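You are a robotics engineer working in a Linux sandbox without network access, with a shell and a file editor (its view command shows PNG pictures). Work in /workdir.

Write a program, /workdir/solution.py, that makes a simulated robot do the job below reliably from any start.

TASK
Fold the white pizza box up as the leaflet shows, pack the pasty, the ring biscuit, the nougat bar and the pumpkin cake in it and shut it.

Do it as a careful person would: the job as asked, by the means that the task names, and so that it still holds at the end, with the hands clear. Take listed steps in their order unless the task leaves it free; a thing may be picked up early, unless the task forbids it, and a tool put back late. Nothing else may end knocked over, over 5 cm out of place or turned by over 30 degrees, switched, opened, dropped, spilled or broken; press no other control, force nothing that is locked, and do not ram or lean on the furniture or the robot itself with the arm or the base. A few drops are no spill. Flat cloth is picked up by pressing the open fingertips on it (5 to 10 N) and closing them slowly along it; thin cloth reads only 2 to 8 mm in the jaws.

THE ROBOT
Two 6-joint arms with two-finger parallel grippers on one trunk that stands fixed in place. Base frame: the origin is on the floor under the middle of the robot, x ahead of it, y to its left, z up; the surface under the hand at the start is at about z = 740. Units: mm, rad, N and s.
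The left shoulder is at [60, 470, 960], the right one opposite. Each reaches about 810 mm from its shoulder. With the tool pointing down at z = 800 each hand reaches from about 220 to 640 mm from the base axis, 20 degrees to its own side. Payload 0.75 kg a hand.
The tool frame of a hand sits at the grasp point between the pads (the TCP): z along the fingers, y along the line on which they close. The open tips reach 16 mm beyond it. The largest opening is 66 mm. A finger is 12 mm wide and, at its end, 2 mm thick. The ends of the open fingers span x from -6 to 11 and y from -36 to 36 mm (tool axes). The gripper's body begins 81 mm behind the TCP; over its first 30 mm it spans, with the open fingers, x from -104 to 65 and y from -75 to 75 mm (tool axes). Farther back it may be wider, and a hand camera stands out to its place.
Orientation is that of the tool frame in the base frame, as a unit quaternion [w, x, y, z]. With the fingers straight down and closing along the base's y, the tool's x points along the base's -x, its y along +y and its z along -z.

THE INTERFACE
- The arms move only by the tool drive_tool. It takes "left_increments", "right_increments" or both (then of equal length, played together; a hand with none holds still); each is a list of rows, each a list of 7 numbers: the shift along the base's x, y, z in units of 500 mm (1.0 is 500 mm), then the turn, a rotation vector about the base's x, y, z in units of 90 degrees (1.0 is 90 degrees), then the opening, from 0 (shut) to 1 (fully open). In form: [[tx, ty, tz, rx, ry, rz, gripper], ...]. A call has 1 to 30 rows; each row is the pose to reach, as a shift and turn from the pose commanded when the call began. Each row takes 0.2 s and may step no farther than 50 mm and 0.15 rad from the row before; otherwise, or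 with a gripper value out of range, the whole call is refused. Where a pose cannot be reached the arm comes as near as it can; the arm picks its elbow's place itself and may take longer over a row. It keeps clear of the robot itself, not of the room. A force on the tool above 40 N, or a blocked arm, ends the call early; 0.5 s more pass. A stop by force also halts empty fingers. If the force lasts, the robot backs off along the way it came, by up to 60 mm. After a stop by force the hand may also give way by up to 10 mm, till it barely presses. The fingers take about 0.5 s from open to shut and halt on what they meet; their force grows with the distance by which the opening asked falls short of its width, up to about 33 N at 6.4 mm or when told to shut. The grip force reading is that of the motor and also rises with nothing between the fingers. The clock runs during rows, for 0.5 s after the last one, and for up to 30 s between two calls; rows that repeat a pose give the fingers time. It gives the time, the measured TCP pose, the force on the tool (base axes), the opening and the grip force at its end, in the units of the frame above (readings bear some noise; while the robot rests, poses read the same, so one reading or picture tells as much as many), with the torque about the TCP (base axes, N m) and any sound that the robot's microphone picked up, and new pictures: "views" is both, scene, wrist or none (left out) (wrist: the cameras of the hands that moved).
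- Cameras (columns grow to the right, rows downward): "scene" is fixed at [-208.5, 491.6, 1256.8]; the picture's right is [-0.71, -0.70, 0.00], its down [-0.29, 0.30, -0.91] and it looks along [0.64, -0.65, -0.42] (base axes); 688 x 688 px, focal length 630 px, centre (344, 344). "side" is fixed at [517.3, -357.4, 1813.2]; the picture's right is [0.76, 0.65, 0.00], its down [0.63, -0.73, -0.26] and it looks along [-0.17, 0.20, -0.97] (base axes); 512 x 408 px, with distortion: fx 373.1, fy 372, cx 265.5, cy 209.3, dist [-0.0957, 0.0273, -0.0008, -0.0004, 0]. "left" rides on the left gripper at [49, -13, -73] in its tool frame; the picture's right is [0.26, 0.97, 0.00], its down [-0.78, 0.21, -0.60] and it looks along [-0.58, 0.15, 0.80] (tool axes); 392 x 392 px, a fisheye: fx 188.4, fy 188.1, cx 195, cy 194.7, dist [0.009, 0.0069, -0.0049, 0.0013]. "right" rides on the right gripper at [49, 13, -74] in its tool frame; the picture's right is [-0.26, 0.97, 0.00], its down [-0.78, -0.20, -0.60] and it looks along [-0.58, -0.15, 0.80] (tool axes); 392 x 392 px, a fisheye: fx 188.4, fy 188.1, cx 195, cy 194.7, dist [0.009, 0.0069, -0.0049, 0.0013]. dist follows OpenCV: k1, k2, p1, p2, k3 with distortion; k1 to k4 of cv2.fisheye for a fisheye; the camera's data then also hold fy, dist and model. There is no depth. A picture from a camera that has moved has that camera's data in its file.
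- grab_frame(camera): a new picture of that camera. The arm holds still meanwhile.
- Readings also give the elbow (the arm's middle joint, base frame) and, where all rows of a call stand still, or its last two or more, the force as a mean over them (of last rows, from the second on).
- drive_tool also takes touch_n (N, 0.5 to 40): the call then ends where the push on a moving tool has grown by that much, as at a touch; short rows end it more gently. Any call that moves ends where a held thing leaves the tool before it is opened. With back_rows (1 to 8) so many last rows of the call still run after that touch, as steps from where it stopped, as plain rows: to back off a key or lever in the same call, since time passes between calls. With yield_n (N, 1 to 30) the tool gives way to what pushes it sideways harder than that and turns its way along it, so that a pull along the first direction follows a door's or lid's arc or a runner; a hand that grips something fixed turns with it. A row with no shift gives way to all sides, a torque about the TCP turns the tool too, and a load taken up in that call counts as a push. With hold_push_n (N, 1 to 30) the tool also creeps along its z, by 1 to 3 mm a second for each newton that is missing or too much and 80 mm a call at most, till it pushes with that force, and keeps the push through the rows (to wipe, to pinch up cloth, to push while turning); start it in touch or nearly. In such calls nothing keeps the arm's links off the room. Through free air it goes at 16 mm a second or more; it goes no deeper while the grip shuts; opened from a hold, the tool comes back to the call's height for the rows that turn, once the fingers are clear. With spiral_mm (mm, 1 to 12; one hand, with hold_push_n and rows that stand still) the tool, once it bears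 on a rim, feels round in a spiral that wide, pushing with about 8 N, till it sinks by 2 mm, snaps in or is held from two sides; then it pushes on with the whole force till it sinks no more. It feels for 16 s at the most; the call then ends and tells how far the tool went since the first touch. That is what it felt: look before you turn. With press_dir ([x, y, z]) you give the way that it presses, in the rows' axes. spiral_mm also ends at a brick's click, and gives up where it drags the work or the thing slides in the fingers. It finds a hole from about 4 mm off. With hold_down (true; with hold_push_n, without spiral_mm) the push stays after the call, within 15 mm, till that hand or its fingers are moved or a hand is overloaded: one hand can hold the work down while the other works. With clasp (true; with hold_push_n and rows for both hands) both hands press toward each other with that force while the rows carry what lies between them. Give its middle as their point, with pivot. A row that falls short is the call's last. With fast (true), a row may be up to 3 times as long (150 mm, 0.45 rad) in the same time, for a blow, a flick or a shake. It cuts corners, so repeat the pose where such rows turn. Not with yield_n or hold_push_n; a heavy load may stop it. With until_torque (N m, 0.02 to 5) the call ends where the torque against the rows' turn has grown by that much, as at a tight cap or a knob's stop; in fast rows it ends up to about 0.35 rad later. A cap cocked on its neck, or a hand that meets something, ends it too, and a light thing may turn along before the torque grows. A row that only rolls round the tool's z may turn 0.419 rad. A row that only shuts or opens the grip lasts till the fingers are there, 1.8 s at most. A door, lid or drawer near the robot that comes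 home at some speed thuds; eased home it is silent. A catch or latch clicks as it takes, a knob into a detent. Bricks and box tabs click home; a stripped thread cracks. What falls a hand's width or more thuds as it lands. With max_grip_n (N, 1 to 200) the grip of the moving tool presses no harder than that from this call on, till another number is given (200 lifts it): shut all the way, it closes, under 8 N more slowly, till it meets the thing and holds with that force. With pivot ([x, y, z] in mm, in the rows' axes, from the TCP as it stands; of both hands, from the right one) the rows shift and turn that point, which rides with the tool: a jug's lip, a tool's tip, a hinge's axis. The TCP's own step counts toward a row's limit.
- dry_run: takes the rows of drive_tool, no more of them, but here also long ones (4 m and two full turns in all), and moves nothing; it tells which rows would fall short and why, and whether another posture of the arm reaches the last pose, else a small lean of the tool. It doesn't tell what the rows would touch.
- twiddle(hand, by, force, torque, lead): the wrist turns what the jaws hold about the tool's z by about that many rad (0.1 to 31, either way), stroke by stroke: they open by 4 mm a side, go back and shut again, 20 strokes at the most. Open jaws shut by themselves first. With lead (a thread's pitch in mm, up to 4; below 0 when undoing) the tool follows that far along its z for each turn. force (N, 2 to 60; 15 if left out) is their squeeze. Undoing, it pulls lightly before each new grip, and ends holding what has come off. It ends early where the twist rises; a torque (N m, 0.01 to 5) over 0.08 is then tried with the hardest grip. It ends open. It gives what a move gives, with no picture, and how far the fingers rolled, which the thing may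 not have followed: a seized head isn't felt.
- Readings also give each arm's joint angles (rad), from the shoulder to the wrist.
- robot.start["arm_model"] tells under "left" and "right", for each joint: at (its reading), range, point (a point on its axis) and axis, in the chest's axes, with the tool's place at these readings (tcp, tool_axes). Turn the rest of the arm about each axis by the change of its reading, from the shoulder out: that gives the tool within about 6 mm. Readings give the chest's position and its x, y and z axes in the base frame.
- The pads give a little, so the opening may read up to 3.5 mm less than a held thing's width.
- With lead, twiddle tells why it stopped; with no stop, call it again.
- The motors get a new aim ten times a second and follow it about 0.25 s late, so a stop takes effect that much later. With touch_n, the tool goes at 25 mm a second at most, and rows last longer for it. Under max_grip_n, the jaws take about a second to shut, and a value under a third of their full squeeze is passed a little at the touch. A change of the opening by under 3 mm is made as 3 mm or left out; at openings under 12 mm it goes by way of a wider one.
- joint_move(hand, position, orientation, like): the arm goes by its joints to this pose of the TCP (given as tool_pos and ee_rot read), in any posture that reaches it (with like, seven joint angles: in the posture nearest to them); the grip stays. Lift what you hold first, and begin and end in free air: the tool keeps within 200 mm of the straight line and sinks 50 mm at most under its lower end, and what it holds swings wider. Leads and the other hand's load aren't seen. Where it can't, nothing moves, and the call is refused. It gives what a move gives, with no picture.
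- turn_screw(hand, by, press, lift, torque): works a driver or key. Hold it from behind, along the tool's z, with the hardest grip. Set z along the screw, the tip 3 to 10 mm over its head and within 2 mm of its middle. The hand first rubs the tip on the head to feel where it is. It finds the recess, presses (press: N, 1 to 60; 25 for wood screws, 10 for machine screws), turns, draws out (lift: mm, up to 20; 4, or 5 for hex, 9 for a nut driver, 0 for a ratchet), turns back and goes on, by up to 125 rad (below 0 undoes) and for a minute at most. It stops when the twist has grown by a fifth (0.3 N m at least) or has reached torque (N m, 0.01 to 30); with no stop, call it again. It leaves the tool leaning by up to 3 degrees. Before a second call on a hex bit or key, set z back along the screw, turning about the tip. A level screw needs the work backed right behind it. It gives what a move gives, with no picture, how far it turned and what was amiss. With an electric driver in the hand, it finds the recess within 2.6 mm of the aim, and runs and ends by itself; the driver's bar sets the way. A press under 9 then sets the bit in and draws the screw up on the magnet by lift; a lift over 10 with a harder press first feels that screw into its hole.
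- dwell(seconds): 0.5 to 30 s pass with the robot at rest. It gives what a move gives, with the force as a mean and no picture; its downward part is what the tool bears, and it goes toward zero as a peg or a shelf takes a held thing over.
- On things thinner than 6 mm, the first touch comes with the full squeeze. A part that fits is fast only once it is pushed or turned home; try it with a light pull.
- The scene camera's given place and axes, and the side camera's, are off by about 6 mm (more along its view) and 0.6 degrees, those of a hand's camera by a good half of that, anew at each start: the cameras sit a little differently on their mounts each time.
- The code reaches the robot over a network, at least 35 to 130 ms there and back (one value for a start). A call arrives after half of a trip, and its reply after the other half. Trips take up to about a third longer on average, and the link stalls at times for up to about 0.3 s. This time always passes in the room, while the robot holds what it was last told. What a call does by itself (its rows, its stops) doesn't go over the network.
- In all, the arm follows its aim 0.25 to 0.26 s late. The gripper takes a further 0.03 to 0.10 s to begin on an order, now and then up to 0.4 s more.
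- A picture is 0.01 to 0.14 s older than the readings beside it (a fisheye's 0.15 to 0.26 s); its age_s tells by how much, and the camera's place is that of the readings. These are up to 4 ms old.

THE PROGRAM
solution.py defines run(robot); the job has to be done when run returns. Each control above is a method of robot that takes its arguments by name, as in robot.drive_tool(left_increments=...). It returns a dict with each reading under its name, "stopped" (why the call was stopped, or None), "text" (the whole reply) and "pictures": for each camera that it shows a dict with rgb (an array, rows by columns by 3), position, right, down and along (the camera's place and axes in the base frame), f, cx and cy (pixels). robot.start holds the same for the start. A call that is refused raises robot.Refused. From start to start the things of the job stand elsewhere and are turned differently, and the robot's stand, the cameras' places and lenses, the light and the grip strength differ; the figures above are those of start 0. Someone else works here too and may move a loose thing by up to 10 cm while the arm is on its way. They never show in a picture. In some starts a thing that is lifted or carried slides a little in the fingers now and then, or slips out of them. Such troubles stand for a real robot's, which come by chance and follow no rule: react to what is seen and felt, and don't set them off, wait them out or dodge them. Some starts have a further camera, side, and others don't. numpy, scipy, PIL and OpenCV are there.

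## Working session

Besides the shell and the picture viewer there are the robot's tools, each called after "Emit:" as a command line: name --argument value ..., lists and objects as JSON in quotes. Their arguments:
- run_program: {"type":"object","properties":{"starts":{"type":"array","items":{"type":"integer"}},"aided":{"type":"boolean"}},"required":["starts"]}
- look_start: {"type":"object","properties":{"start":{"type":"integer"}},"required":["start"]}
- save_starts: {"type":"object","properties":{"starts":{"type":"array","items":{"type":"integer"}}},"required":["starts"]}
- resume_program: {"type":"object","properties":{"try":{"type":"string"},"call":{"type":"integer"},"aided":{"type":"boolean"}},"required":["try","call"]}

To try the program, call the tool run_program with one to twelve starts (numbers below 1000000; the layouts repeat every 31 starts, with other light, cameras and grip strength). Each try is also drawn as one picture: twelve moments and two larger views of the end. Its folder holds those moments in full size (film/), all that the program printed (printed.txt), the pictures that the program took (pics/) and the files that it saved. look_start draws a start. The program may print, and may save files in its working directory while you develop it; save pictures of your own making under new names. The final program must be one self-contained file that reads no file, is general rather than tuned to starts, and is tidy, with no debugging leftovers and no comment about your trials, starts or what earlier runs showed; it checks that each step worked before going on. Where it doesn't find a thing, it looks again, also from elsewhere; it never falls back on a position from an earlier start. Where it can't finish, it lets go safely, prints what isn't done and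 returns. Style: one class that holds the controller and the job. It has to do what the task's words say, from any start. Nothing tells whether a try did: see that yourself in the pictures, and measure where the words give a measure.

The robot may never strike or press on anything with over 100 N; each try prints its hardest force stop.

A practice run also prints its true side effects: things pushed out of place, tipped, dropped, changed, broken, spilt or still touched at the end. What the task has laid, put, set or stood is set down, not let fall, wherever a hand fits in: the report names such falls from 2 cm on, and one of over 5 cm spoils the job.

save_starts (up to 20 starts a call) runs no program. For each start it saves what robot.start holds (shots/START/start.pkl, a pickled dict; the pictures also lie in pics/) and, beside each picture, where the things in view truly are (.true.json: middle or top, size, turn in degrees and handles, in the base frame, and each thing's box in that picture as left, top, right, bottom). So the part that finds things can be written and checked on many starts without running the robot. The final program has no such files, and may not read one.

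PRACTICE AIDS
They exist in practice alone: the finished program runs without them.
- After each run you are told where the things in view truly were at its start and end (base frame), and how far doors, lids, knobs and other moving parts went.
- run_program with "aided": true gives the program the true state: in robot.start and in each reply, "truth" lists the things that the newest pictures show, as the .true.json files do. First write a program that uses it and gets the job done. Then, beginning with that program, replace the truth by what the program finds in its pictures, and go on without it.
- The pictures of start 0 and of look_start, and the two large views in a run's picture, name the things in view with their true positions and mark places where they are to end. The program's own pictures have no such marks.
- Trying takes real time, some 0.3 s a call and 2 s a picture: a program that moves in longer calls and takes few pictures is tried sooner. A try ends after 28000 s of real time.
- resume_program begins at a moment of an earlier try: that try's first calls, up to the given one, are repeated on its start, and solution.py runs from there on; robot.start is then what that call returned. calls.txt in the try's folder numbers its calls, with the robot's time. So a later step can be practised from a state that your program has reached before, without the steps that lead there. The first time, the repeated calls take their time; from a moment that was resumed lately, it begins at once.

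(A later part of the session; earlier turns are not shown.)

```bash
cd /workdir/dev; sed -n 420,800p p_geo.py
```

```text
def camera_pose(picture):
    u, _, v = np.linalg.svd(np.array([picture['right'], picture['down'], picture['along']], float).T)
    return pose(u @ v, picture['position'])


def project(picture, X):
    """Pixels of points given in the camera's frame."""
    if picture.get('model') == 'fisheye':
        k = picture['dist']
        r = np.hypot(X[..., 0], X[..., 1]) + 1e-9
        t = np.minimum(np.arctan2(r, X[..., 2]), 1.5)
        scale = t * np.polyval([k[3], k[2], k[1], k[0], 1], t * t) / r
        x, y = X[..., 0] * scale, X[..., 1] * scale
    else:
        z = np.maximum(X[..., 2], 1.0)
        x, y = X[..., 0] / z, X[..., 1] / z
        if picture.get('model'):
            k1, k2, p1, p2, k3 = picture['dist']
            r2 = np.minimum(x * x + y * y, 1.5)
            scale = np.polyval([k3, k2, k1, 1], r2)
            x, y = (x * scale + 2 * p1 * x * y + p2 * (r2 + 2 * x * x),
                    y * scale + p1 * (r2 + 2 * y * y) + 2 * p2 * x * y)
    return np.stack([picture['f'] * x + picture['cx'], picture.get('fy', picture['f']) * y + picture['cy']], -1)


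def in_view(picture, px, margin=6):
    rows, columns = picture['rgb'].shape[:2]
    inside = (px > margin).all(-1) & (px[..., 0] < columns - 1 - margin) & (px[..., 1] < rows - 1 - margin)
    return inside & (map_coordinates(picture['clear'], [px[..., 1], px[..., 0]], order=0) > 0)


def clear_part(picture, tool, gap):
    """The part of a hand camera's picture that its own gripper doesn't hide; tool is in the camera's frame."""
    clear = np.zeros(picture['rgb'].shape[:2], np.uint8)
    cv2.circle(clear, (int(picture['cx']), int(picture['cy'])), 203, 1, -1)
    for side in (1, -1):
        corners = FINGER * [1, side, 1] + [0, side * gap / 2, 0]
        edges = np.linspace(corners[:-4], corners[4:], 5).reshape(-1, 3)
        cv2.fillConvexPoly(clear, cv2.convexHull(np.int32(project(picture, apply(tool, edges)))), 0)
    rail = project(picture, apply(tool, [[0, y, -66] for y in np.linspace(-110, 110, 23)]))
    cv2.fillPoly(clear, [np.int32(np.vstack([rail, [[rail[-1, 0], 999], [rail[0, 0], 999]]]))], 0)
    return cv2.erode(clear, np.ones((7, 7), np.uint8))


def blank_out(picture, T, outline):
    """Takes a polygon, given in the frame T (as the camera sees it), out of a picture's clear part."""
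    points = apply(T, dense(outline))
    px = project(picture, points[points[:, 2] > 0])
    if len(px) > 2:
        cv2.fillPoly(picture['clear'], [np.int32(px)], 0)


def sample(image, px):
    return map_coordinates(image, [px[..., 1], px[..., 0]], order=1, mode='nearest')


def top_view(picture, camera, frame, xs, ys):
    """The picture laid on the x-y plane of a frame (rows follow ys), and where it shows that plane."""
    px = project(picture, apply(inv(camera) @ frame, lifted(np.dstack(np.meshgrid(xs, ys)), 0))).astype(np.float32)
    image = cv2.remap(picture['rgb'].astype(np.float32), px[..., 0], px[..., 1], cv2.INTER_LINEAR)
    return image, in_view(picture, px)


def box_mask(picture, T, angles, zoom=2):
    """The box's silhouette, T being its pose in the camera's frame."""
    mask = np.zeros(np.array(picture['rgb'].shape[:2]) * zoom, np.uint8)
    for name, P in panel_poses(angles).items():
        px = (project(picture, apply(T @ P, FACES[name])) + 0.5) * zoom - 0.5
        cv2.fillPoly(mask, [np.int32(np.clip(px, -9000, 9000) * 8)], 1, shift=3)
    return mask


def masked(views, box, angles, inside=False):
    """The views with only that part left clear which lies outside the box's silhouette, or inside it."""
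    def part(picture, camera):
        return cv2.erode(np.uint8(box_mask(picture, inv(camera) @ box, angles, 1) == inside), np.ones((7, 7)))

    return [(dict(picture, clear=picture['clear'] & part(picture, camera)), camera) for picture, camera in views]


def rim_points(T, angles, panel, points):
    P = T @ np.array(list(panel_poses(angles).values()))
    return np.einsum('nij,nj->ni', P[panel, :3, :3], points) + P[panel, :3, 3]


def silhouette(picture, T, angles):
    """Points of the panels' rims that lie on the silhouette: panel, place in the blank, pixel, outward normal."""
    eyes = np.array([inv(T @ P)[2, 3] for P in panel_poses(angles).values()])
    points = np.c_[RIM_POINT, np.where(eyes[RIM_PANEL] > 1, CARD - 0.3, 0.3)]
    seen = rim_points(T, angles, RIM_PANEL, points)
    px = project(picture, seen)
    ahead = project(picture, rim_points(T, angles, RIM_PANEL, points + lifted(RIM_DIRECTION, 0))) - px
    normal = unit(np.c_[ahead[:, 1], -ahead[:, 0]])
    mask = box_mask(picture, T, angles).astype(np.float32)
    cover = sample(mask, (px[:, None] + normal[:, None] * np.array([-6, -4, -2, 2, 4, 6])[:, None] + 0.25) * 2)
    before, behind = cover[:, :3].mean(1), cover[:, 3:].mean(1)
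    normal *= np.sign(before - behind)[:, None]
    spaced = np.diff(np.floor(np.cumsum(norm(ahead, axis=1)) * 2), prepend=-1) > 0
    steep = unit(seen) @ T[:3, 2] < -0.36
    ok = (np.abs(before - behind) > 0.9) & in_view(picture, px) & spaced & steep
    return RIM_PANEL[ok], points[ok], px[ok], normal[ok]


def card_edges(picture, px, normal, reach):
    """Along each normal, the offset of the clearest step from card to table, and whether there is one.

    The card is whiter than the table, or it is darker where it lies in shade and the table in the sun.
    """
    s = np.arange(-reach - 4, reach + 4.01, 0.5)
    line = px[:, None] + normal[:, None] * s[None, :, None]
    r, g, b = (sample(picture['smooth'][..., i], line) for i in range(3))
    whiter = (b / (r + 8))[:, :-8] - (b / (r + 8))[:, 8:]
    fall, rise = b[:, 2:-6] - b[:, 6:-2], 0.7 * (g[:, 6:-2] - g[:, 2:-6])
    lit = fall * ((r[:, 8:] > 0.4 * r[:, :-8]) & (r[:, 8:] > 50) & (whiter > 0.06))
    shaded = rise * ((r[:, 8:] > 170) & (r[:, :-8] > 70) & (whiter > -0.12))
    score = np.maximum(lit, shaded) * (1 - 0.3 * np.abs(s[4:-4]) / reach)
    rows, best = np.arange(len(px))[:, None], 4 + np.argmax(score[:, 4:-4], 1)[:, None]
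    near = np.arange(-3, 4)
    step = np.where(lit[rows, best] >= shaded[rows, best], fall[rows, best + near], rise[rows, best + near])
    weight = np.maximum(step - 0.4 * step[:, 3:4], 0)
    offset = s[best[:, 0] + 4] + (weight * near * 0.5).sum(1) / (weight.sum(1) + 1e-6)
    return offset, score[rows, best][:, 0] > 14


def fit_outline(pictures, place, spread, reaches):
    """Fits the box's silhouette to pictures.

    place(x) gives the box's pose in each camera's frame, and its angles; x starts at zero, with this spread.
    Returns x, its covariance, the number of points that lie on an edge, and their share of all.
    """
    spread = np.r_[spread, 0.4]                       # the last one: pixels by which glare widens the card
    x, information, hits, share = np.zeros(len(spread)), np.eye(len(spread)), 0, 0.0
    for reach in reaches:
        poses, angles = place(x[:-1] * spread[:-1])
        edges, tried = [], 0
        for picture, T in zip(pictures, poses):
            panel, points, px, normal = silhouette(picture, T, angles)
            offset, found = card_edges(picture, px, normal, reach)
            target, tried = px + normal * offset[:, None], tried + len(px)
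            found &= in_view(picture, target)
            edges.append((picture, panel[found], points[found], target[found], normal[found]))
        if tried < 20:
            break

        def misses(y):
            poses, angles = place(y[:-1] * spread[:-1])
            return y[-1] * spread[-1] + np.concatenate([
                ((project(picture, rim_points(T, angles, panel, points)) - target) * normal).sum(1)
                for T, (picture, panel, points, target, normal) in zip(poses, edges)])

        miss = misses(x)
        J = np.array([misses(x + 0.02 * e) - miss for e in np.eye(len(x))]).T / 0.02
        step = np.zeros(len(x))
        for scale in np.maximum(reach * np.array([0.6, 0.4, 0.25, 0.17, 0.17, 0.17]), 0.5):
            weight = 1 / (1 + ((miss + J @ step) / scale) ** 2) / (0.6 + scale) ** 2
            information = J.T @ (J * weight[:, None])
            step = np.linalg.solve(information + np.eye(len(x)), -J.T @ (miss * weight) - x)
        x = x + step
        hits = int((np.abs(miss + J @ step) < 1).sum())
        share = hits / tried
    covariance = np.linalg.inv(information + np.diag([1e-6] * (len(x) - 1) + [1])) * np.outer(spread, spread)
    return x[:-1] * spread[:-1], covariance[:-1, :-1], hits, share


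def agreement(views, box, angles):
    """How well the box's silhouette lies on edges: points that do count for it, the others against it."""
    total = 0
    for picture, camera in views:
        _, _, px, normal = silhouette(picture, inv(camera) @ box, angles)
        offset, found = card_edges(picture, px, normal, 4)
        total += (found * np.maximum(1 - (offset / 3.5) ** 2, 0) - 0.5).sum()
    return total


def refit_box(views, box, angles, doubt, loose, reaches):
    """The box's place and angles as pictures show them, and the share of its silhouette that lies on edges."""
    def place(x):
        moved, slips = box @ planar(*x[:3]), x[3 + len(angles):].reshape(-1, 6)
        return ([twist(slip) @ inv(camera) @ moved for (_, camera), slip in zip(views, slips)],
                {name: angle + change for (name, angle), change in zip(angles.items(), x[3:])})

    spread = [loose, loose, loose / 3] + [doubt[name] for name in angles] + ([0.5] * 3 + [0.002] * 3) * len(views)
    x, _, _, share = fit_outline([picture for picture, _ in views], place, spread, reaches)
    return box @ planar(*x[:3]), place(x)[1], share


def track_box(views, box, angles, doubt):
    """Like refit_box, but tries the whole range of each crease in much doubt; it may have fallen far short."""
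    box, _, _ = refit_box(views, box, angles, doubt, 10, (16, 10, 6, 4))
    angles = dict(angles)
    for name in [name for name in angles if doubt[name] > 9]:
        tries = angles[name] + np.arange(-2 * doubt[name], 0.65 * doubt[name], 4)
        angles[name] = max(tries[(tries > -40 * ('ear' in name) - 4) & (tries < 105)], key=lambda angle: agreement(
            views, box, {**angles, name: angle}) - 3 * ((angle - angles[name]) / doubt[name]) ** 2)
    return refit_box(views, box, angles, {name: min(doubt[name], 6) for name in angles}, 3, (5, 4, 3))


def grid(x_range, y_range, cell):
    return np.arange(*x_range, cell), np.arange(*y_range, cell)


def stacked_views(views, height, xs, ys):
    """Top views of a level plane from several pictures; not a number where a picture shows it badly."""
    images = []
    for picture, camera in views:
        image, seen = top_view(picture, camera, planar(0, 0, 0, height), xs, ys)
        seen &= np.hypot(*np.meshgrid(xs - camera[0, 3], ys - camera[1, 3])) < 1.7 * (camera[2, 3] - height)
        images.append(np.where(seen[..., None], image, np.nan))
    return np.array(images)


def quantile(stack, share):
    """A quantile along the first axis, leaving out what is not a number."""
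    index = np.int32((np.isfinite(stack).sum(0) - 1).clip(0) * share + 0.5)
    return np.take_along_axis(np.sort(stack, 0), index[None], 0)[0]


def whiteness(image):
    return image[..., 2] / (image[..., 0] + 8)


def drawn(shapes, xs, ys):
    """A mask of polygons on a grid."""
    mask = np.zeros((len(ys), len(xs)), np.uint8)
    for shape in shapes:
        cv2.fillPoly(mask, [np.int32((shape[:, :2] - [xs[0], ys[0]]) / (xs[1] - xs[0]) * 8)], 1, shift=3)
    return mask


def matches(image, xs, ys, shapes, band, angles):
    """For each angle, the place where an image is highest on the shapes and lowest round them; best first."""
    cell = xs[1] - xs[0]
    half = int((max(norm(shape[:, :2], axis=1).max() for shape in shapes) + band) / cell) + 1
    span, found = np.arange(-half, half + 1) * cell, []
    for angle in angles:
        inside = drawn([apply(planar(0, 0, angle), shape) for shape in shapes], span, span)
        around = cv2.dilate(inside, cv2.getStructuringElement(cv2.MORPH_ELLIPSE, (2 * int(band / cell) + 1,) * 2)) - inside
        score = cv2.filter2D(np.float32(np.nan_to_num(image)), -1, np.float32(inside / inside.sum() - around / around.sum()),
                             borderType=cv2.BORDER_CONSTANT)
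        row, column = np.unravel_index(np.argmax(score), score.shape)
        found.append((score[row, column], planar(xs[column], ys[row], angle, TABLE)))
    return sorted(found, key=lambda item: -item[0])


def rectangle(length, width):
    return np.array([[1, 1, 0], [-1, 1, 0], [-1, -1, 0], [1, -1, 0]]) * [length / 2, width / 2, 0]


def box_shapes(angles):
    return [apply(P, FACES[name]) for name, P in panel_poses(angles).items()]


def box_candidates(picture, camera, angles, count):
    """Places on the table where the picture looks most like the box, best first."""
    xs, ys = grid((-150, 1150), (-1000, 600), 8.0)
    image, seen = top_view(picture, camera, planar(0, 0, 0, TABLE), xs, ys)
    seen &= image[..., 0] > 70
    if seen.sum() < 500:
        return []
    low, high = np.percentile(whiteness(image)[seen], [25, 95])
    card = np.clip(3 * (2 * whiteness(image) - low - high) / (high - low + 0.05), -1, 1) * seen
    best = []
    for _, B in matches(card, xs, ys, box_shapes(angles), 36, range(-60, 61, 4)):
        if all(apart(B, other)[0] > 40 or apart(B, other)[1] > 0.12 for other in best):
            best.append(B)
    return best[:count]


def edge_field(stack, faint):
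    """Where top views agree on an edge: its direction of rise as a complex number, at most 1 in size."""
    down, across = np.gradient(stack, axis=(1, 2))
    rise = np.nan_to_num(across + 1j * down)
    return (rise / (np.abs(rise) + faint)).sum(0) / (np.isfinite(across + down).sum(0) + 0.5)


def match_outline(field, xs, ys, points, directions, angles, order=1):
    """Score and place where an outline lies best on an edge field that rises inward; its worse half counts.

    With order 2 the field holds doubled directions, which are the same for a rise and a fall.
    """
    cell = xs[1] - xs[0]
    half, best = int(norm(points, axis=1).max() / cell) + 2, (-1, None)
    images = [cv2.GaussianBlur(np.float32(image), (0, 0), 0.7) for image in (field.real, field.imag)]
    for angle in angles:
        turn, score = np.exp(1j * rad(angle)), np.inf
        for part in np.array_split(np.arange(len(points)), 2):
            at, kernel = points[part] @ [1, 1j] * turn / cell, np.zeros((2 * half + 1,) * 2, complex)
            np.add.at(kernel, (np.int32(at.imag + half + 0.5), np.int32(at.real + half + 0.5)),
                      (directions[part] @ [1j, -1] * turn) ** order / len(part))
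            score = np.minimum(score, sum(cv2.filter2D(image, -1, np.float32(weights), borderType=cv2.BORDER_CONSTANT)
                                          for image, weights in zip(images, (kernel.real, kernel.imag))))
        row, column = np.unravel_index(np.argmax(score), score.shape)
        if score[row, column] > best[0]:
            best = (score[row, column], planar(xs[column], ys[row], angle, TABLE))
    return best


def find_tray(views):
    """The middle of the dark tray, x along it, or None."""
    xs, ys = grid((100, 950), (-250, 500), 4.0)
    field = edge_field(-np.log(stacked_views(views, TABLE + 7, xs, ys)[..., 0] + 10), 0.1)
    score, tray = match_outline(field, xs, ys, *along_outline(rectangle(*TRAY)[:, :2], 4), range(0, 180, 2))
    return tray if score > 0.12 else None


def survey(views, box):
    """The x of the table's near edge, and the middle of the leaflet's foot (x pointing behind it), if it is near."""
    xs, ys = grid((60, 1000), (-750, 350), 4.0)
    stack = stacked_views(views, TABLE, xs, ys)
    rise = edge_field(np.log(stack[..., 0] + 10), 0.1).real[(ys > -450) & (ys < 200)].mean(0)
    edge = xs[np.argmax(np.convolve(rise, np.ones(3), 'same') * (xs < box[0, 3] - 90))]
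    blank = cv2.dilate(drawn([apply(box, shape) for shape in box_shapes({})], xs, ys), np.ones((3, 3), np.uint8))
    field = edge_field(whiteness(stack), 0.04) * (blank == 0) * (xs > box[0, 3])
    points, directions = along_outline(rectangle(LEAFLET, LEAFLET)[:, :2] + [LEAFLET / 2, 0], 4)
    low = points[:, 0] < 40
    score, leaflet = match_outline(field, xs, ys, points[low], directions[low], range(-45, 46))
    return edge, leaflet if score > 0.2 else planar(xs[-1], 0, 0, TABLE)


def food_shape(name, x, y):
    """Whether points of a food's frame lie on it."""
    length, width = FOODS[name][:2]
    if name == 'ring biscuit':
        return np.abs(np.hypot(x, y) - length / 3) < length / 6
    if name == 'pasty':
        return (y > -width / 2) & (np.hypot(2 * x / length, y / width + 0.5) < 1)
    return (np.abs(x) < length / 2) & (np.abs(y) < width / 2)


def clear_of(foods, points, margin):
    """Which points keep a margin from all of these foods, given by name and pose."""
    return np.all([(np.abs(apply(inv(food), points)[..., :2]) > np.divide(FOODS[name][:2], 2) + margin).any(-1)
                   for name, food in foods.items()], 0)


def food_masks(name, angle, cell, boxed):
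    """A food's shape on a small grid, then the parts of its surroundings from which it has to stand out."""
    span = np.arange(-int(54 / cell), int(54 / cell) + 1) * cell
    at = (span + 1j * span[:, None]) * np.exp(-1j * rad(angle))
    inside = np.uint8(food_shape(name, at.real, at.imag))
    around = cv2.dilate(inside, cv2.getStructuringElement(cv2.MORPH_ELLIPSE, (2 * int(8 / cell) + 1,) * 2)) - inside
    if name == 'ring biscuit':
        return [inside, np.abs(at) < 8] + [around * (np.abs(at) > 20)] * (not boxed)
    return [inside, around * (at.imag + at.real / 3 > 0), around * (at.imag + at.real / 3 < 0)]


def standing_out(image, masks):
    """At each place, how far an image is higher under the first mask than under all others, against its grain."""
    seen, value, parts = np.float32(np.isfinite(image)), np.float32(np.nan_to_num(image)), []
    for mask in masks:
        share, total, squares = (cv2.filter2D(layer, -1, np.float32(mask / mask.sum()), borderType=cv2.BORDER_CONSTANT)
                                 for layer in (seen, value, value**2))
        mean = total / (share + 1e-3)
        parts.append((share, mean, np.abs(squares / (share + 1e-3) - mean**2)))
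    share, mean, variance = np.moveaxis(parts, 1, 0)
    contrast = mean[0] - (mean[1:].max(0) + mean[1:].mean(0)) / 2
    return contrast / np.sqrt(variance[0] + variance[1:].mean(0) + 100) * np.clip(share.min(0) / 0.5, 0, 1)


def find_food(name, views, middle, reach, taken, boxed=False):
    """How clearly a food shows within reach of a place and away from the taken ones, and where it lies."""
    length, width, height, _ = FOODS[name]
    turns = np.arange(0, {'ring biscuit': 1, 'pasty': 360}.get(name, 180), 10)
    weights = TINTS[name] if not boxed else (0.4, 0, -0.4) if length > width else (0.1, 0.1, 0.1)
    for cell in (3.0, 1.0):
        xs, ys = grid(*(middle[:2, None] + np.array([-1, 1]) * (reach + 56)), cell)
        tint = quantile(stacked_views(views, TABLE + TRAY_FLOOR + height / 2, xs, ys) @ weights, 0.5)
        points = np.dstack(np.meshgrid(xs, ys))
        allowed = (norm(points - middle[:2], axis=2) <= reach) & clear_of(taken, lifted(points, 0), 10)
        scores = np.array([standing_out(tint, food_masks(name, turn, cell, boxed)) * allowed for turn in turns])
        best = np.unravel_index(np.argmax(scores), scores.shape)
        middle, reach, turn = points[best[1:]], 5, turns[best[0]]
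        turns = turn + np.arange(-8, 9, 2) * (length > width)
    return scores[best], planar(*middle, turn, TABLE)
```

```bash
cd /workdir/dev; cat p_ctl.py p_plan.py
```

```text
class Trouble(Exception):
    """A step can't be done or didn't work."""


class Packer:
    """Controls both arms and does the job."""

    def __init__(self, robot):
        self.robot = robot
        self.now = {}                                     # the latest readings
        self.note(robot.start)
        self.errors = {hand: np.zeros(18) for hand in SIGN}
        self.mount = {hand: inv(self.read(hand)) @ camera_pose(robot.start['pictures'][hand]) for hand in SIGN}
        self.command = {hand: self.read(hand) for hand in SIGN}
        self.aim = {hand: self.read(hand) for hand in SIGN}
        self.opening = {hand: OPEN for hand in SIGN}
        self.drift = {hand: np.zeros(6) for hand in SIGN}  # which way each joint went last, -1 to 1
        self.bias = {hand: np.zeros(6) for hand in SIGN}
        self.unsure = set(SIGN)                           # hands whose commanded pose is known only roughly
        self.heard = ''
        self.wary = 0                                     # more room to ask for, after a step went wrong
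        self.box = None
        self.angles = {}                                  # of the creases that were worked on
        self.doubt = {}                                   # by how much these may be off
        self.edge, self.leaflet, self.tray = None, None, None
        self.tray_home = None
        self.foods = {}                                   # the poses of those that are still to be packed
        self.packed = {}                                  # those of the others, in the box's frame
        self.held = None                                  # the place and the tool pose for the food in the left hand

    # ------------------------------------------------------------ moving the arms

    def note(self, reply):
        self.now.update({key: value for key, value in reply.items() if key != 'pictures'})

    def call(self, control, **arguments):
        try:
            reply = getattr(self.robot, control)(**arguments)
        except self.robot.Refused as refusal:
            raise Trouble(f'{control} was refused') from refusal
        self.note(reply)
        self.heard += reply.get('heard') or ''
        return reply

    def read(self, hand):
        w, x, y, z = self.now[hand + '_ee_rot']
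        return pose(Rotation.from_quat([x, y, z, w]).as_matrix(), self.now[hand + '_tool_pos'])

    def gap(self, hand):
        return self.now[hand + '_finger_gap']

    def joints(self, hand):
        """The joint readings, refined by the finer reading of the tool's position."""
        q = np.delete(self.now[hand + '_joint angles'], 2)
        J, miss = jacobian(hand, q), self.now[hand + '_tool_pos'] - forward(hand, q)[:3, 3]
        return q + J.T @ np.linalg.solve(J @ J.T + 400 * np.eye(3), miss)

    def tool(self, hand):
        return true_tool(hand, self.joints(hand), self.errors[hand])

    def camera(self, hand, q=None):
        errors = self.errors[hand]
        return true_tool(hand, self.joints(hand) if q is None else q, errors) @ self.mount[hand] @ twist(errors[12:])

    def reach(self, hand, T):
        """Joint readings at which the tool truly is at T, or None."""
        errors = self.errors[hand]
        q = inverse(hand, inv(twist(errors[6:12])) @ T)
        if q is None:
            return None
        q -= errors[:6]
        return q if ((q > LIMITS[:, 0] + 0.05) & (q < LIMITS[:, 1] - 0.05)).all() and q[2] > 0.35 else None

    def solve(self, hand, T):
        q = self.reach(hand, T)
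        if q is None:
            raise Trouble(f'the {hand} hand can not reach {T[:3, 3].round()}')
        return q

    def strain(self, hand, path):
        """How far the wrist has to roll for a path; infinite where the arm can't follow it."""
        qs = [self.reach(hand, T) for T in path]
        if any(q is None or q[4] < 0.1 for q in qs) or np.ptp([q[5] for q in qs]) > 3.3:
            return np.inf
        return max(abs(q[5]) for q in qs)

    def slack(self, hand, path):
        """How far the joints keep from their limits on a path that the arm can follow."""
        qs = np.array([self.reach(hand, T) for T in path])
        return min((qs - LIMITS[:, 0]).min(), (LIMITS[:, 1] - qs).min()) - 0.05

    def synchronise(self, hand):
        """Rises a little by a joint move, after which the commanded pose is known exactly."""
        T = planar(0, 0, 0, 10) @ self.read(hand)
        x, y, z, w = Rotation.from_matrix(T[:3, :3]).as_quat()
        with suppress(Trouble):
            self.call('joint_move', hand=hand, position=T[:3, 3].tolist(), orientation=[w, x, y, z],
                      like=list(self.now[hand + '_joint angles']))
            self.command[hand], self.aim[hand] = T, self.tool(hand)
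            self.unsure.discard(hand)

    def drive(self, hand, commands, openings, **options):
        """Sends commanded poses as rows.

        Card sliding out of the fingers stops a call too, but is no reason to give up the move.
        """
        rows, last = [], self.command[hand]
        for T, opening in zip(commands, openings):
            rows += [(step, opening) for step in between(last, T, 45, 0.14)]
            last = T
        while rows:
            start, part = self.command[hand], rows[:30]
            increments = [[*((T[:3, 3] - start[:3, 3]) / 500), *(rlog(T[:3, :3] @ start[:3, :3].T) / (np.pi / 2)),
                           float(np.clip(opening / OPEN, 0, 1))] for T, opening in part]
            reply = self.call('drive_tool', **{hand + '_increments': increments}, **options)
            stopped = reply['stopped'] or ('out of reach' if 'out of reach' in reply['text'] else None)
            if not stopped:
                (self.command[hand], self.opening[hand]), rows = part[-1], rows[30:]
                continue
            row = re.search(r'row (\d+)', stopped)
            done = min(int(row[1]), len(part)) if row else len(part)
            self.opening[hand], kept = part[done - 1][1], self.command[OTHER[hand]]
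            for each in SIGN if 'left the tool' in stopped else [hand]:
                self.command[each] = forward(each, self.joints(each) - SAG * levers(each, self.joints(each)))
                self.unsure.add(each)
            if 'left the tool' not in stopped:
                raise Trouble(f'the {hand} hand was held up')
            if apart(kept, self.command[OTHER[hand]])[0] > 8:
                self.drive(OTHER[hand], [kept], [self.opening[OTHER[hand]]])
            last = rows[min(done, len(rows) - 1)]
            rows = [(T, last[1]) for T in between(self.command[hand], last[0], 45, 0.14)] + rows[done + 1:]

    def follow(self, hand, path, openings=None, press=None, onward=False, learn=False, **options):
        """Takes the tool along true poses, making up for the joints' sag and friction.

        press is the downward force for each pose (or one for all); onward starts from the last aim instead of
        from where the tool is; learn corrects later moves by how this one ended.
        """
        openings = [self.opening[hand]] * len(path) if openings is None else list(openings)
        previous = self.solve(hand, self.aim[hand]) if onward else self.joints(hand)
        commands, run = [], np.zeros(6)
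        for T, force in zip(path, np.broadcast_to(0 if press is None else press, len(path))):
            q = self.solve(hand, T)
            step, previous = q - previous, q
            self.drift[hand] = np.clip(self.drift[hand] + step / 0.0012, -1, 1)
            run = np.where(run * step < 0, 0, run) + step
            lever = levers(hand, q)
            band = (BAND + [0, 0.023 * lever[1], 0, 0, 0, 0]) * (1 if press is None else 0.7)
            aim = q - SAG * lever + self.bias[hand] - jacobian(hand, q)[2] * force / 1000 / STIFFNESS
            commands.append(forward(hand, aim + band * self.drift[hand]))
        self.aim[hand] = path[-1]
        if press is None:
            self.drift[hand] *= 0.3
            commands += [commands[-1], forward(hand, aim + band * self.drift[hand])]
            openings += openings[-1:] * 2
        self.drive(hand, commands, openings, **options)
        if learn:
            self.bias[hand] += np.clip(q - self.joints(hand), -0.01, 0.01) * 0.6 * (np.abs(run) > 0.002)

    def line(self, hand, T, opening=None, step=25, hold=0, **options):
        start = self.aim[hand] if options.get('onward') else self.tool(hand)
        path = between(start, T, step, 0.09) + [T] * hold
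        self.follow(hand, path, None if opening is None else [opening] * len(path), **options)

    def settle(self, hand, T, tolerance=1.0):
        for _ in range(3):
            if norm((self.tool(hand) - T)[:2, 3]) > tolerance:
                self.follow(hand, [T], learn=True)

    def travel(self, hand, T, opening=None, over=100):
        """Goes to T, crossing at least so high above the table."""
        here = self.tool(hand)
        opening = self.opening[hand] if opening is None else opening
        over = max(over, self.height() + 40) if hand == 'right' else over
        if norm((T - here)[:2, 3]) < 60 and apart(here, T)[1] < 0.6:
            self.line(hand, T, opening)
        else:
            first, last = here.copy(), T.copy()
            first[2, 3], last[2, 3] = max(here[2, 3], TABLE + over), max(T[2, 3], TABLE + over)
            q0 = self.reach(hand, first)
            q0, q1 = self.joints(hand) if q0 is None else q0, self.solve(hand, last)
            n = int(max(apart(first, last)[0] / 35, np.abs(q1 - q0).max() / 0.12)) + 1
            path = []
            for s in np.linspace(0, 1, n + 1):
                F = true_tool(hand, q0 + (q1 - q0) * s, self.errors[hand])
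                level = planar(0, 0, 0, first[2, 3] + (last - first)[2, 3] * s - F[2, 3]) @ F
                path.append(F if self.reach(hand, level) is None else level)
            path = [blend(here, path[0], 0.5)] + path + [blend(last, T, 0.5), T]
            self.follow(hand, path, [self.opening[hand]] * 2 + [opening] * (len(path) - 2))
        if apart(self.tool(hand), T)[0] > 15:
            raise Trouble(f'the {hand} hand was held up on its way')

    def escape(self, hand):
        """Lets go of the card and rises from wherever the hand is; if it leans on one fingertip, it stands up first."""
        T, gap = self.tool(hand), self.gap(hand)
        roll, opening = np.arcsin(T[2, 1]), min(gap + (20 if hand == 'right' else 10), OPEN)
        opening = 0 if hand == 'left' and self.held else opening
        foot = apply(T, TIP - [0, np.sign(roll) * gap / 2, 0])
        with suppress(Trouble):
            if hand == 'right' and abs(roll) > 0.2 and foot[2] < TABLE + 9:
                openings, opening = np.linspace(gap, OPEN, 12), OPEN
                path = [pose(T[:3, :3] @ rx(-np.sign(T[2, 2]) * roll * s), foot) @ pose(p=[0, np.sign(roll) * g / 2, 0] - TIP)
                        for s, g in zip(np.linspace(0, 1, 12), openings)]
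                self.follow(hand, path, openings, press=5)
        with suppress(Trouble):
            if T[2, 3] < TABLE + 130:
                self.follow(hand, [raised(self.tool(hand), z) for z in (2, 2, 2, *range(10, 101, 15))], [opening] * 10)
        self.synchronise(hand)

    def park(self, hand):
        T = pose(DOWN, [330, -350 * SIGN[hand], TABLE + 250])
        if apart(self.tool(hand), T)[0] > 30:
            self.travel(hand, T, over=160)

    # ------------------------------------------------------------ finding room for the work

    def off_tray(self, points):
        """How far points (last but one axis) keep from the tray."""
        return (np.abs(apply(inv(self.tray), points)) - [TRAY[0] / 2, TRAY[1] / 2, 14]).max(-1).min(-1)

    def off_leaflet(self, points):
        """How far points keep from the leaflet, which leans back."""
        x, y, z = np.moveaxis(apply(inv(self.leaflet), points), -1, 0)
        return np.maximum(0.45 * z - x, np.abs(y) - LEAFLET / 2).min(-1)

    def room_for_box(self, boxes, overhang):
        """The room that the box has at each of these places, if it may stand out over the table's edge so far."""
        rim = rim_points(np.eye(4), self.angles, RIM_PANEL, lifted(RIM_POINT, 1))[::7]
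        points = apply_all(boxes, rim)
        bearing = apply_all(boxes, lifted([[-90, 90], [-90, -320]], 0))[..., 0].min(1) - self.edge + overhang
        platform = np.where(rim[:, 2] > 15, points[..., 0] - PLATFORM_FRONT - 18, np.inf).min(1)
        return np.minimum.reduce([self.off_tray(points) - 6, self.off_leaflet(points) - 6, bearing, platform])

    def room_for_hand(self, hand, boxes, poses):
        """The room and reach that a hand has for poses in the box's frame, at each of these places of the box."""
        outline = np.vstack([apply(T, hand_points(OPEN, 2)) for T in poses])
        points = apply_all(boxes, outline)
        tools = boxes[:, None] @ np.array(poses)
        wrists = tools[..., :3, 3] - HAND * tools[..., :3, 2] - SHOULDER[hand]
        platform = np.where(points[..., 2] < PLATFORM_TOP + 22, points[..., 0] - PLATFORM_FRONT - 26, np.inf).min(1)
        bent = 150 * (wrist_bend(wrists, tools[..., :3, 2]).min(1) - 0.2)
        return np.minimum.reduce([self.off_leaflet(points) - 6, platform, 588 - norm(wrists, axis=2).max(1), bent])

    def handy(self, hand, poses):
        """Whether a hand has the reach and the room for poses in the base frame."""
        return self.best_way(hand, np.eye(4), {0: poses})[0] > -5

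    def best_way(self, hand, box, ways):
        """Of several lists of poses in the box's frame, the one that suits a hand best: its room and its key."""
        best = (-np.inf, -np.inf, None)
        for key, poses in ways.items():
            path = [box @ T for T in poses]
            strain = self.strain(hand, path)
            if np.isfinite(strain):
                room = min(self.room_for_hand(hand, box[None], poses)[0], 200 * self.slack(hand, path) - 12)
                best = max(best, (min(room, 12) - strain, room, key), key=lambda item: item[0])
        return best[1:]

    def room_here(self, work, overhang=0):
        """The room for some work, given as each hand's ways of doing it, with the box where it is."""
        return min(self.room_for_box(self.box[None], overhang)[0] + 6,
                   *(self.best_way(hand, self.box, ways)[0] for hand, ways in work.items()))

    def better_place(self, work, overhang=0):
        """The room at a better place for some work, and the way and the grip that take the box there; or None."""
        walls = [name for name in ('front wall', 'left side', 'right side') if self.angles.get(name, 0) > 65]
        turns = [heading(self.box), *(range(-30, 31, 5) if walls else [])]
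        places = np.array(list(product(range(270, 531, 10), range(-340, 21, 12), turns)))
        boxes = np.array([planar(*place, TABLE) for place in places])
        room = np.minimum.reduce([self.room_for_box(boxes, overhang)] + [
            np.max([self.room_for_hand(hand, boxes, poses) for poses in ways.values()], 0) for hand, ways in work.items()])
        worth = np.minimum(room, 14) - 0.05 * norm((places - HOME) * [1, 1, 4], axis=1)
        present, tightest = self.room_here(work, overhang), min(self.room_for_box(self.box[None], overhang)[0], 0) - 5
        pinches = {(name, turn): pinching(name, turn) for name in walls for turn in (1, -1)}
        drags = {(None, turn): straddling('front wall', 140, turn, 0, 60) for turn in (1, -1) if not self.packed}
        for i in np.argsort(-worth)[:300]:
            way = [self.box] + between(self.box, boxes[i], 14, 0.04)
            if (room[i] < present + 3 or self.room_for_box(np.array(way), overhang).min() < tightest
                    or any(self.best_way(hand, boxes[i], ways)[0] < min(room[i] - 1, 10) for hand, ways in work.items())):
                continue
            moves = [inv(self.box) @ box for box in way[::3] + way[-1:]]
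            for grips in (pinches, drags if places[i, 2] == turns[0] else {}):
                margin, grip = self.best_way('right', self.box, {key: [M @ T for M in moves] for key, T in grips.items()})
                if margin > -5:
                    return room[i], way, grip
        return None

    def prospect(self, work, overhang=0):
        """How promising some work is: by the room that can be made for it, then by the room that there is."""
        room = self.room_here(work, overhang)
        return min(max(room, (self.better_place(work, overhang) or [room])[0]), 8) + (room > 0)

    def make_room(self, *focus, overhang=0, **work):
        """Finds the box and, if need be, slides it to where the hands can work. Returns the right hand's best way."""
        for count in range(4):
            self.locate(*focus)
            room = self.room_here(work, overhang)
            better = self.better_place(work, overhang) if room < (-3 * count or self.wary) else None
            if better:
                self.say(f'move {self.box[:2, 3].round()} {heading(self.box):.0f} {better[1][-1][:2, 3]} {heading(better[1][-1]):.0f} {better[2][0]}')
                self.slide(better[1], *better[2])
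            elif room > -12:
                return self.best_way('right', self.box, work['right'])[1] if 'right' in work else None
        raise Trouble('there is no room to work at the box')

    def slide(self, way, wall, turn):
        """Takes the box along a way: by a wall or, while it is flat, with the fingertips pressed on its base."""
        hand, start = 'right', self.box
        if wall:
            def at(box, z=0):
                return box @ pinching(wall, turn, z)

            wide = np.interp(self.angles[wall], [66, 86], [48, 28])
            self.travel(hand, at(start, 55), wide)
            self.check_box(hand)
            self.line(hand, at(start), wide, learn=True)
            self.line(hand, at(start), 0, hold=3, onward=True, max_grip_n=16)
            self.follow(hand, [at(box) for box in way + way[-1:]])
            self.line(hand, at(way[-1]), wide, hold=2, onward=True)
        else:
            def at(box, z=0):
                return box @ straddling('front wall', 140, turn, 0, 60, z)

            self.land(hand, partial(at, start), 60, 12)
            self.follow(hand, [at(box) for box in way + way[-1:]], press=12)
        self.box = way[-1]
        self.leave(hand, partial(at, self.box), 55)
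```

```bash
cd /workdir/dev; sed -n 1,300p p_job.py
```

```text
    # ------------------------------------------------------------ working at a crease

    def land(self, hand, at, opening, force, high=75):
        """Sets a fingertip down and presses it on; at(height) gives the poses."""
        self.travel(hand, at(high), opening)
        if hand == 'right' and high > 50:
            self.check_box(hand)
        self.line(hand, at(7), opening, step=18, learn=True)
        self.settle(hand, at(6))
        self.follow(hand, [at(z) for z in (3, 0, -1.5, -1.5, 0, 0)], press=np.array([0, 0, 0, 0, 0.6, 1]) * force)

    def leave(self, hand, at, high=75):
        self.follow(hand, [at(2), at(4), at(6)] + between(at(6), at(high), 25, 0.1))
        if hand in self.unsure:
            self.synchronise(hand)

    def work(self, at, way, force=PRESS, grip=15, pace=1.0):
        """Takes the right hand through (lean, opening) pairs with one fingertip pressed on; at gives the poses."""
        steps = [way[0]] * 3
        for a, b in zip(way, way[1:]):
            n = int(np.abs(np.subtract(a, b)).max() / 4.5 / pace) + 1
            steps += list(np.linspace(a, b, n + 1)[1:])
        path = [at(*step) for step in steps[1:] + steps[-1:]]
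        self.follow('right', path, [step[1] for step in steps], press=force, max_grip_n=grip)

    def on_box(self, poses, *fixed, **options):
        """The function poses, with its first arguments fixed and its results taken from the box to the base frame."""
        return lambda *rest: self.box @ poses(*fixed, *rest, **options)

    def stroke(self, name, at, length, inside, squeeze, peak):
        """Pinches a low panel's edge against the pressed fingertip and rolls the hand, which bends the crease.

        Returns the lean and the opening that the hand ends with.
        """
        hand, first, rest = 'right', -1.9, rad(max(self.angles[name], 0))
        flat = rest < rad(4)
        height, out = length * np.sin(rest), length * np.cos(rest)
        width = inside + out + height * np.tan(rad(first - 6))
        self.follow(hand, [at(first, width)] * 6, [width - (7 if flat else 3)] * 6, press=PRESS, onward=True,
                    max_grip_n=10 if flat else squeeze)
        self.tell(f'close {width:.1f}', hand, name)
        gap = max(self.gap(hand), width - (4 if flat else 1))
        inside = max(inside + gap + 0.7 - width, 2)
        ahead = 0 if flat else np.arctan2(height, inside + out) - rad(first)

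        def span(lean):
            a = ahead + rad(lean)
            return (inside * np.cos(a) + np.sqrt(length**2 - (inside * np.sin(a)) ** 2)) * np.cos(ahead)

        top = min(48, deg(np.arctan2(length * np.sin(rad(peak)), inside + length * np.cos(rad(peak))) - ahead) - 6)
        parts = [(np.linspace(first, top, 17)[1:], squeeze)]
        if flat:
            parts = [(first + np.cumsum([0.4, 0.4, 0.5, 0.5, 0.7, 0.9, 1.1, 1.3, 1.5, 1.5, 1.5, 1.7, 2]), 10),
                     (np.arange(14, 49, 2.0), squeeze)][:1 + (peak > 30)]
        for leans, grip in parts:
            widths = gap + span(leans) - span(first)
            self.follow(hand, [at(*step) for step in zip(leans, widths)], [widths[-1] - (6 if flat else 4)] * len(leans),
                        press=PRESS, onward=True, max_grip_n=grip)
            self.tell(f'roll {leans[-1]:.0f} {widths[-1]:.1f}', hand, name)
            if self.gap(hand) < widths[-1] - 4.5:
                break
        self.expect(name, deg(rest) + 22, 19)
        return leans[-1], self.gap(hand)

    def pry(self):
        """Breaks the outer wall's top crease and spares the inner one next to it.

        The right hand only lifts the edge a little and holds the card down; a finger of the left one raises it.
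        """
        name = 'wall top'
        self.expect(name, self.angles.get(name, 0.0), max(self.doubt.get(name, 0), 3))
        for _ in range(5):
            self.make_room((0, 100), right={0: [steadying(7, lean, OPEN) for lean in (-2, 19)]},
                           left={0: [scooping(*step) for step in ((95, 70), (42, 6), (3, 44))]})
            rest = self.angles[name]
            if rest > 24:
                return
            inside = 62 - 55.1 * np.cos(rad(rest))
            at, scoop = self.on_box(steadying, inside), self.on_box(scooping)
            self.land('right', partial(at, -1.9, OPEN), OPEN, PRESS)
            self.travel('left', scoop(95, 70), OPEN)
            self.line('left', scoop(68, 19), learn=True)
            self.settle('left', scoop(65, 15))
            grip = self.stroke(name, at, 55.1, inside, 8, 26) if rest < 15 else (-1.9, OPEN)
            if grip[0] < 8:
                self.work(at, [grip, (12, grip[1])])
            self.follow('left', [scoop(*step) for step in ((60, 9), (56, 6), (51, 5), (46, 5), (43, 6), (42, 9))], press=0)
            self.tell('under', 'left', name)
            self.work(at, [(max(grip[0], 12), grip[1]), (13, OPEN), (19, OPEN)], EASY)
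            for x, z in ((40, 17), (38, 24), (31, 32), (22, 38), (11, 42), (3, 44)):
                self.line('left', scoop(x, z), step=3, press=0, onward=True)
                self.tell(f'scoop {x} {z}', 'left', name)
            self.call('dwell', seconds=2)
            self.follow('left', [scoop(*step) for step in ((15, 42), (32, 38), (50, 34), (70, 40), (95, 80), (120, 130))],
                        onward=True)
            self.work(at, [(19, OPEN), (-1, OPEN)], EASY)
            self.leave('right', partial(at, -1, OPEN))
            self.expect(name, 38, 18)
        raise Trouble(f'the {name} does not come up')

    def sweep(self, name, at, length, inside, peak, hold):
        """Closes the outer finger under a half-raised panel and leans over with it, up to an angle."""
        way = [(-1, OPEN)]
        for angle in np.linspace(self.angles[name], peak, 8):
            lean = np.interp(angle, [64, 103, 145, 172], [-1, 38, 38, 20])
            way.append((lean, min(pushing_gap(length, inside, angle, lean), OPEN)))
        self.work(at, way, grip=10)
        if hold:
            self.call('dwell', seconds=hold)
        self.tell(f'swept {way[-1][1]:.1f}', 'right', name)
        self.work(at, [way[-1], (np.interp(peak, [72, 111], [-1, 34]), min(way[-1][1] + 18, OPEN)), (-1, OPEN)], EASY)
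        self.expect(name, max(self.angles[name], springback(peak)), 15)

    def fold(self, name, length, peak, least, hold=0, squeeze=5):
        """Bends a panel up from the table and on to a peak angle, till it springs back to no less than least."""
        before, foci, swept = -90, apply(crease(name), [[-45, 0, 0], [20, 0, 0]])[:, :2], False
        self.expect(name, self.angles.get(name, 0.0), max(self.doubt.get(name, 0), 3))
        for _ in range(12):
            turn = self.make_room(*foci, right=folding(name, length))
            rest, least = self.angles[name], least - 1.5 * swept
            if swept and rest > least:
                return
            peak += swept * min(1.5 * (least + 1 - rest), 4)
            squeeze, before = squeeze + (rest < before + 5), rest
            inside = min(62 - length * np.cos(rad(rest)), length - 2, 45)
            swept = rest >= 34 and (peak <= 115 + inside or inside > length - 7)
            at = self.on_box(straddling, name, inside, turn)
            slant, high = 0.3 * (name == 'front wall' and rest < 10), 100 if name == 'front wall' else 75
            self.land('right', partial(self.on_box(straddling, name, inside, turn, slant=slant), -1.9, OPEN), OPEN, PRESS, high)
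            self.tell(f'down {inside:.1f} rest {rest:.0f}', 'right', name)
            if rest < 34:
                lean, gap = self.stroke(name, at, length, inside, squeeze, peak)
                self.work(at, [(lean, gap), (max(lean - 14, 0), min(gap + 9, OPEN)), (-1, OPEN)], EASY)
            else:
                self.sweep(name, at, length, inside, peak if swept else 115 + inside, hold * swept)
            self.leave('right', partial(at, -1, OPEN), high)
        raise Trouble(f'the {name} does not come up')

    def nudge(self, name):
        """Pushes a side wall upright again."""
        ways = {turn: [straddling(name, 32, turn, lean, 50) for lean in (-2, 16, 24, 32)] for turn in (1, -1)}
        self.expect(name, self.angles[name], 8)
        at = self.on_box(straddling, name, 32, self.make_room((0, 0), right=ways))
        self.land('right', partial(at, -1, OPEN), OPEN, PRESS)
        self.sweep(name, at, WALL, 32, 97, 2)
        self.leave('right', partial(at, -1, OPEN))
        self.expect(name, 82, 8)

    def swing_ear(self, name, way):
        """Swings an ear in with one fingertip, turning about the other, which is pressed on the wall beside it."""
        ways = {turn: [at_ear(name, turn, *step) for step in way] for turn in (1, -1)}
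        focus, side = crease(name)[:2, 3] * [0.3, 0.8], PANELS[name][0]
        if name not in self.angles:
            self.expect(name, 0.0, 15)
        turn = self.make_room(focus, right=ways)
        at, splay, high = self.on_box(at_ear, name, turn), -self.angles[name] - 4, 75
        if splay > 0:
            wide, high = self.on_box(at_ear, name, turn, out=min(8 + 0.6 * splay, 30)), 7
            self.land('right', partial(wide, *way[0]), OPEN, PRESS)
            self.work(wide, [way[0], (-5, 8), way[0]], grip=20)
            self.follow('right', [wide(*way[0], z) for z in (2, 4, 7)])
        self.land('right', partial(at, *way[0]), way[0][1], PRESS, high)
        self.tell('ear down', 'right', 'front wall')
        for leg in zip(way, way[1:]):
            self.work(at, leg, grip=20, pace=0.8)
        self.call('dwell', seconds=4)
        self.tell('ear peak', 'right', 'front wall')
        self.work(at, [way[-1], (60, 12)], EASY, 20)
        self.leave('right', partial(at, 60, 12))
        self.expect(name, 87, 45)
        self.expect(side, self.angles[side], 2 * self.doubt[side] if self.doubt[side] > 1 else self.doubt[side])
        self.locate(focus)
        if self.angles[name] < 50:
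            raise Trouble(f'the {name} did not stay in')
        self.angles[name] = 87

    def roll_over(self):
        """The right hand stands the front wall up, the left one hooks the inner wall down, the right one shuts it."""
        name = 'front wall'
        self.make_room((0, 50), right={0: [caging(32, -1, OPEN), caging(32, 45, 56), caging(4, 0, 6)]},
                       left={0: [hooking(-48, 84, OPEN), hooking(-48, 42, OPEN), hooking(-23, 14, 29)]})
        start = min(67 - 51.7 * np.cos(rad(self.angles[name])), 32)
        cage, hook = self.on_box(caging), self.on_box(hooking)

        def holding(lean, angle, inside=start):
            return lean, min(pushing_gap(51.7, inside, angle, lean), OPEN)

        self.expect('inner wall', self.angles.get('inner wall', 30), 25)
        self.land('right', lambda z: cage(start - np.clip(0.3 * (z - 8), 0, 10), -1, OPEN, z), OPEN, PRESS, high=100)
        self.tell('down', 'right', name)
        self.work(partial(cage, start), [(-1, OPEN), holding(0, 58), holding(8, 68), holding(22, 76), holding(35, 82),
                                         holding(45, 85)], 17, 10)
        self.tell('held', 'right', name)
        self.travel('left', hook(-30, 120, OPEN), OPEN, over=130)
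        self.line('left', hook(-48, 84, OPEN), learn=True)
        self.settle('left', hook(-48, 80, OPEN))
        beyond, force = np.zeros(3), 0
        for x, z, opening in ((-48, 64, 66), (-48, 52, 66), (-48, 45, 66), (-47, 39, 64), (-45, 33, 59), (-42, 28, 53),
                              (-37, 23, 45), (-30, 19, 37), (-25, 16, 31), (-23, 15, 29)):
            T = hook(x, z, opening)
            self.line('left', pose(p=beyond) @ T, opening, step=5, hold=1, press=force, onward=True, max_grip_n=20)
            lag = (self.tool('left') - T)[:3, 3]
            beyond[:2], force = np.clip(beyond - 0.5 * lag, -12, 12)[:2], np.clip(1.4 * (lag[2] - 2), 1, 17)
            self.tell(f'{x} {z} {force:.0f}', 'left', name)
        if lag[2] > 22:
            raise Trouble('the inner wall does not go down')
        steps = [(inside, *holding(45, 87, inside)) for inside in np.linspace(start, 36, 5)]
        self.follow('right', [cage(*step) for step in steps], [step[2] for step in steps], press=4, onward=True)
        self.work(partial(cage, 36), [holding(lean, 88, 36) for lean in (45, 30, 15, 0)], 10)
        self.tell('upright', 'right', name)
        steps = ((-27, 18, 40), (-30, 26, 46), (-28, 36, 52), (-24, 48, 54), (-18, 64, 54), (-8, 90, 54), (20, 140, 54))
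        self.follow('left', [hook(*step) for step in steps], [step[2] for step in steps], onward=True)
        self.park('left')
        self.tell('left away', 'right', name)
        for inside in (29, 23, 18, 14):
            self.line('right', cage(inside, 0, inside + 1.5), inside + 1.5, step=3, hold=1, press=4, onward=True,
                      max_grip_n=20)
            self.tell(f'a {inside}', 'right', name)
        self.click(cage)

    def click(self, cage):
        """Squeezes the doubled front wall and rocks it, until its tabs drop into their slots."""
        for lean in (0, -3, -6, 0, None, 0, 5, 10, 0, None, 0, -6, 0, None, 0, -9, 0, 7, 0, None):
            gap = self.gap('right')
            if lean is None:
                self.line('right', cage(gap + 5, 0, gap + 8), gap + 8, step=2, hold=3, press=2, onward=True)
            else:
                T = cage(gap * np.cos(rad(lean)) - 2, lean, gap, max(-gap * np.sin(rad(lean)), 0))
                self.line('right', T, 0, step=3, hold=2, press=2, onward=True, max_grip_n=200)
            self.tell(f'r {lean}', 'right', 'front wall')
            if not lean and 'click' in self.heard:
                break
        self.line('right', cage(17, 0, 30, 1), 30, hold=2, onward=True)
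        self.leave('right', partial(cage, 17, 0, 30))

    def lock_front(self):
        if 'click' not in self.heard:
            self.roll_over()
        if 'click' not in self.heard:
            raise Trouble('the tabs of the inner wall did not click')
        for name in PANELS:
            if name in ('front wall', 'wall top', 'inner wall') or 'side' in name or 'front ear' in name:
                self.expect(name, 90, 0.5)

    def raise_back(self):
        """Lifts the lid by a wing, which bends the back wall up, while the left hand holds the box down."""
        self.make_room((0, -60), right={0: [holding_wing(0), holding_wing(85)]}, left={0: [holding_side()]})
        wing, side = self.on_box(holding_wing), self.on_box(holding_side)
        self.travel('right', wing(0, 55), 34)
        self.travel('left', side(60), 34, over=130)
        self.check_box('right')
        for hand, T, grip in (('left', side(), 20), ('right', wing(0), 18)):
            self.line(hand, T, 34, learn=True)
            self.settle(hand, T)
            self.line(hand, T, 0, hold=3, onward=True, max_grip_n=grip)
        self.follow('left', [side()] * 3, press=[4, 8, 12], onward=True)
        for angle in (10, 20, 32, 45, 60, 75, 85):
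            self.line('right', wing(angle), onward=True, step=4)
            self.tell(f'{angle}', 'right', 'back wall')
        self.call('dwell', seconds=3)
        self.follow('right', [wing(angle) for angle in range(85, 49, -5)], onward=True)
        self.line('right', wing(50), 34, hold=2, onward=True)
        self.leave('right', partial(wing, 50), 60)
        self.follow('left', [side()] * 3, press=[8, 4, 0], onward=True)
        self.line('left', side(), 34, hold=2, onward=True)
        self.leave('left', side, 60)
        for name in PANELS:
            if 'wing' in name or 'back ear' in name:
                self.expect(name, 92, 0.5)
        self.expect('back wall', 26, 15)
        self.expect('lid', -2, 3)
        self.locate((0, -100), (0, -200))
        if self.angles['back wall'] + self.angles['lid'] < 12:
            raise Trouble('the back wall did not come up')

    # ------------------------------------------------------------ packing

    def plan_grasp(self, name):
        """A place in the box for a food, and the most upright poses in which the left hand takes and lays it; or None."""
        length, width, _, _ = FOODS[name]
        places = free_places(name, self.packed)
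        for place, lean in product([*places[:1], *places[10::25]], (0, 10, -10, 16, -16, 21, -21, 26, -26, 30, -30)):
            lays = [self.box @ T for T in laying(name, lean, place) if self.within_reach(self.box @ T)]
            takes = [self.foods[name] @ planar(0, 0, angle) @ holding_food(lean)
                     for angle in range(0, 360, 180 if length > width else 20) if lays]
            pairs = list(product(filter(self.within_reach, takes), lays))
            if pairs:
                return place, *min(pairs, key=partial(self.strain, 'left'))
        return None

    def within_reach(self, T):
        return self.handy('left', [T, raised(T, 72)])

    def slide_tray(self, target):
        """Slides the tray toward a target, the left fingertips pressed on a free spot that makes it turn as it should."""
        self.park('right')
        move = target @ inv(self.tray)

        def wrong_turn(spot):
```

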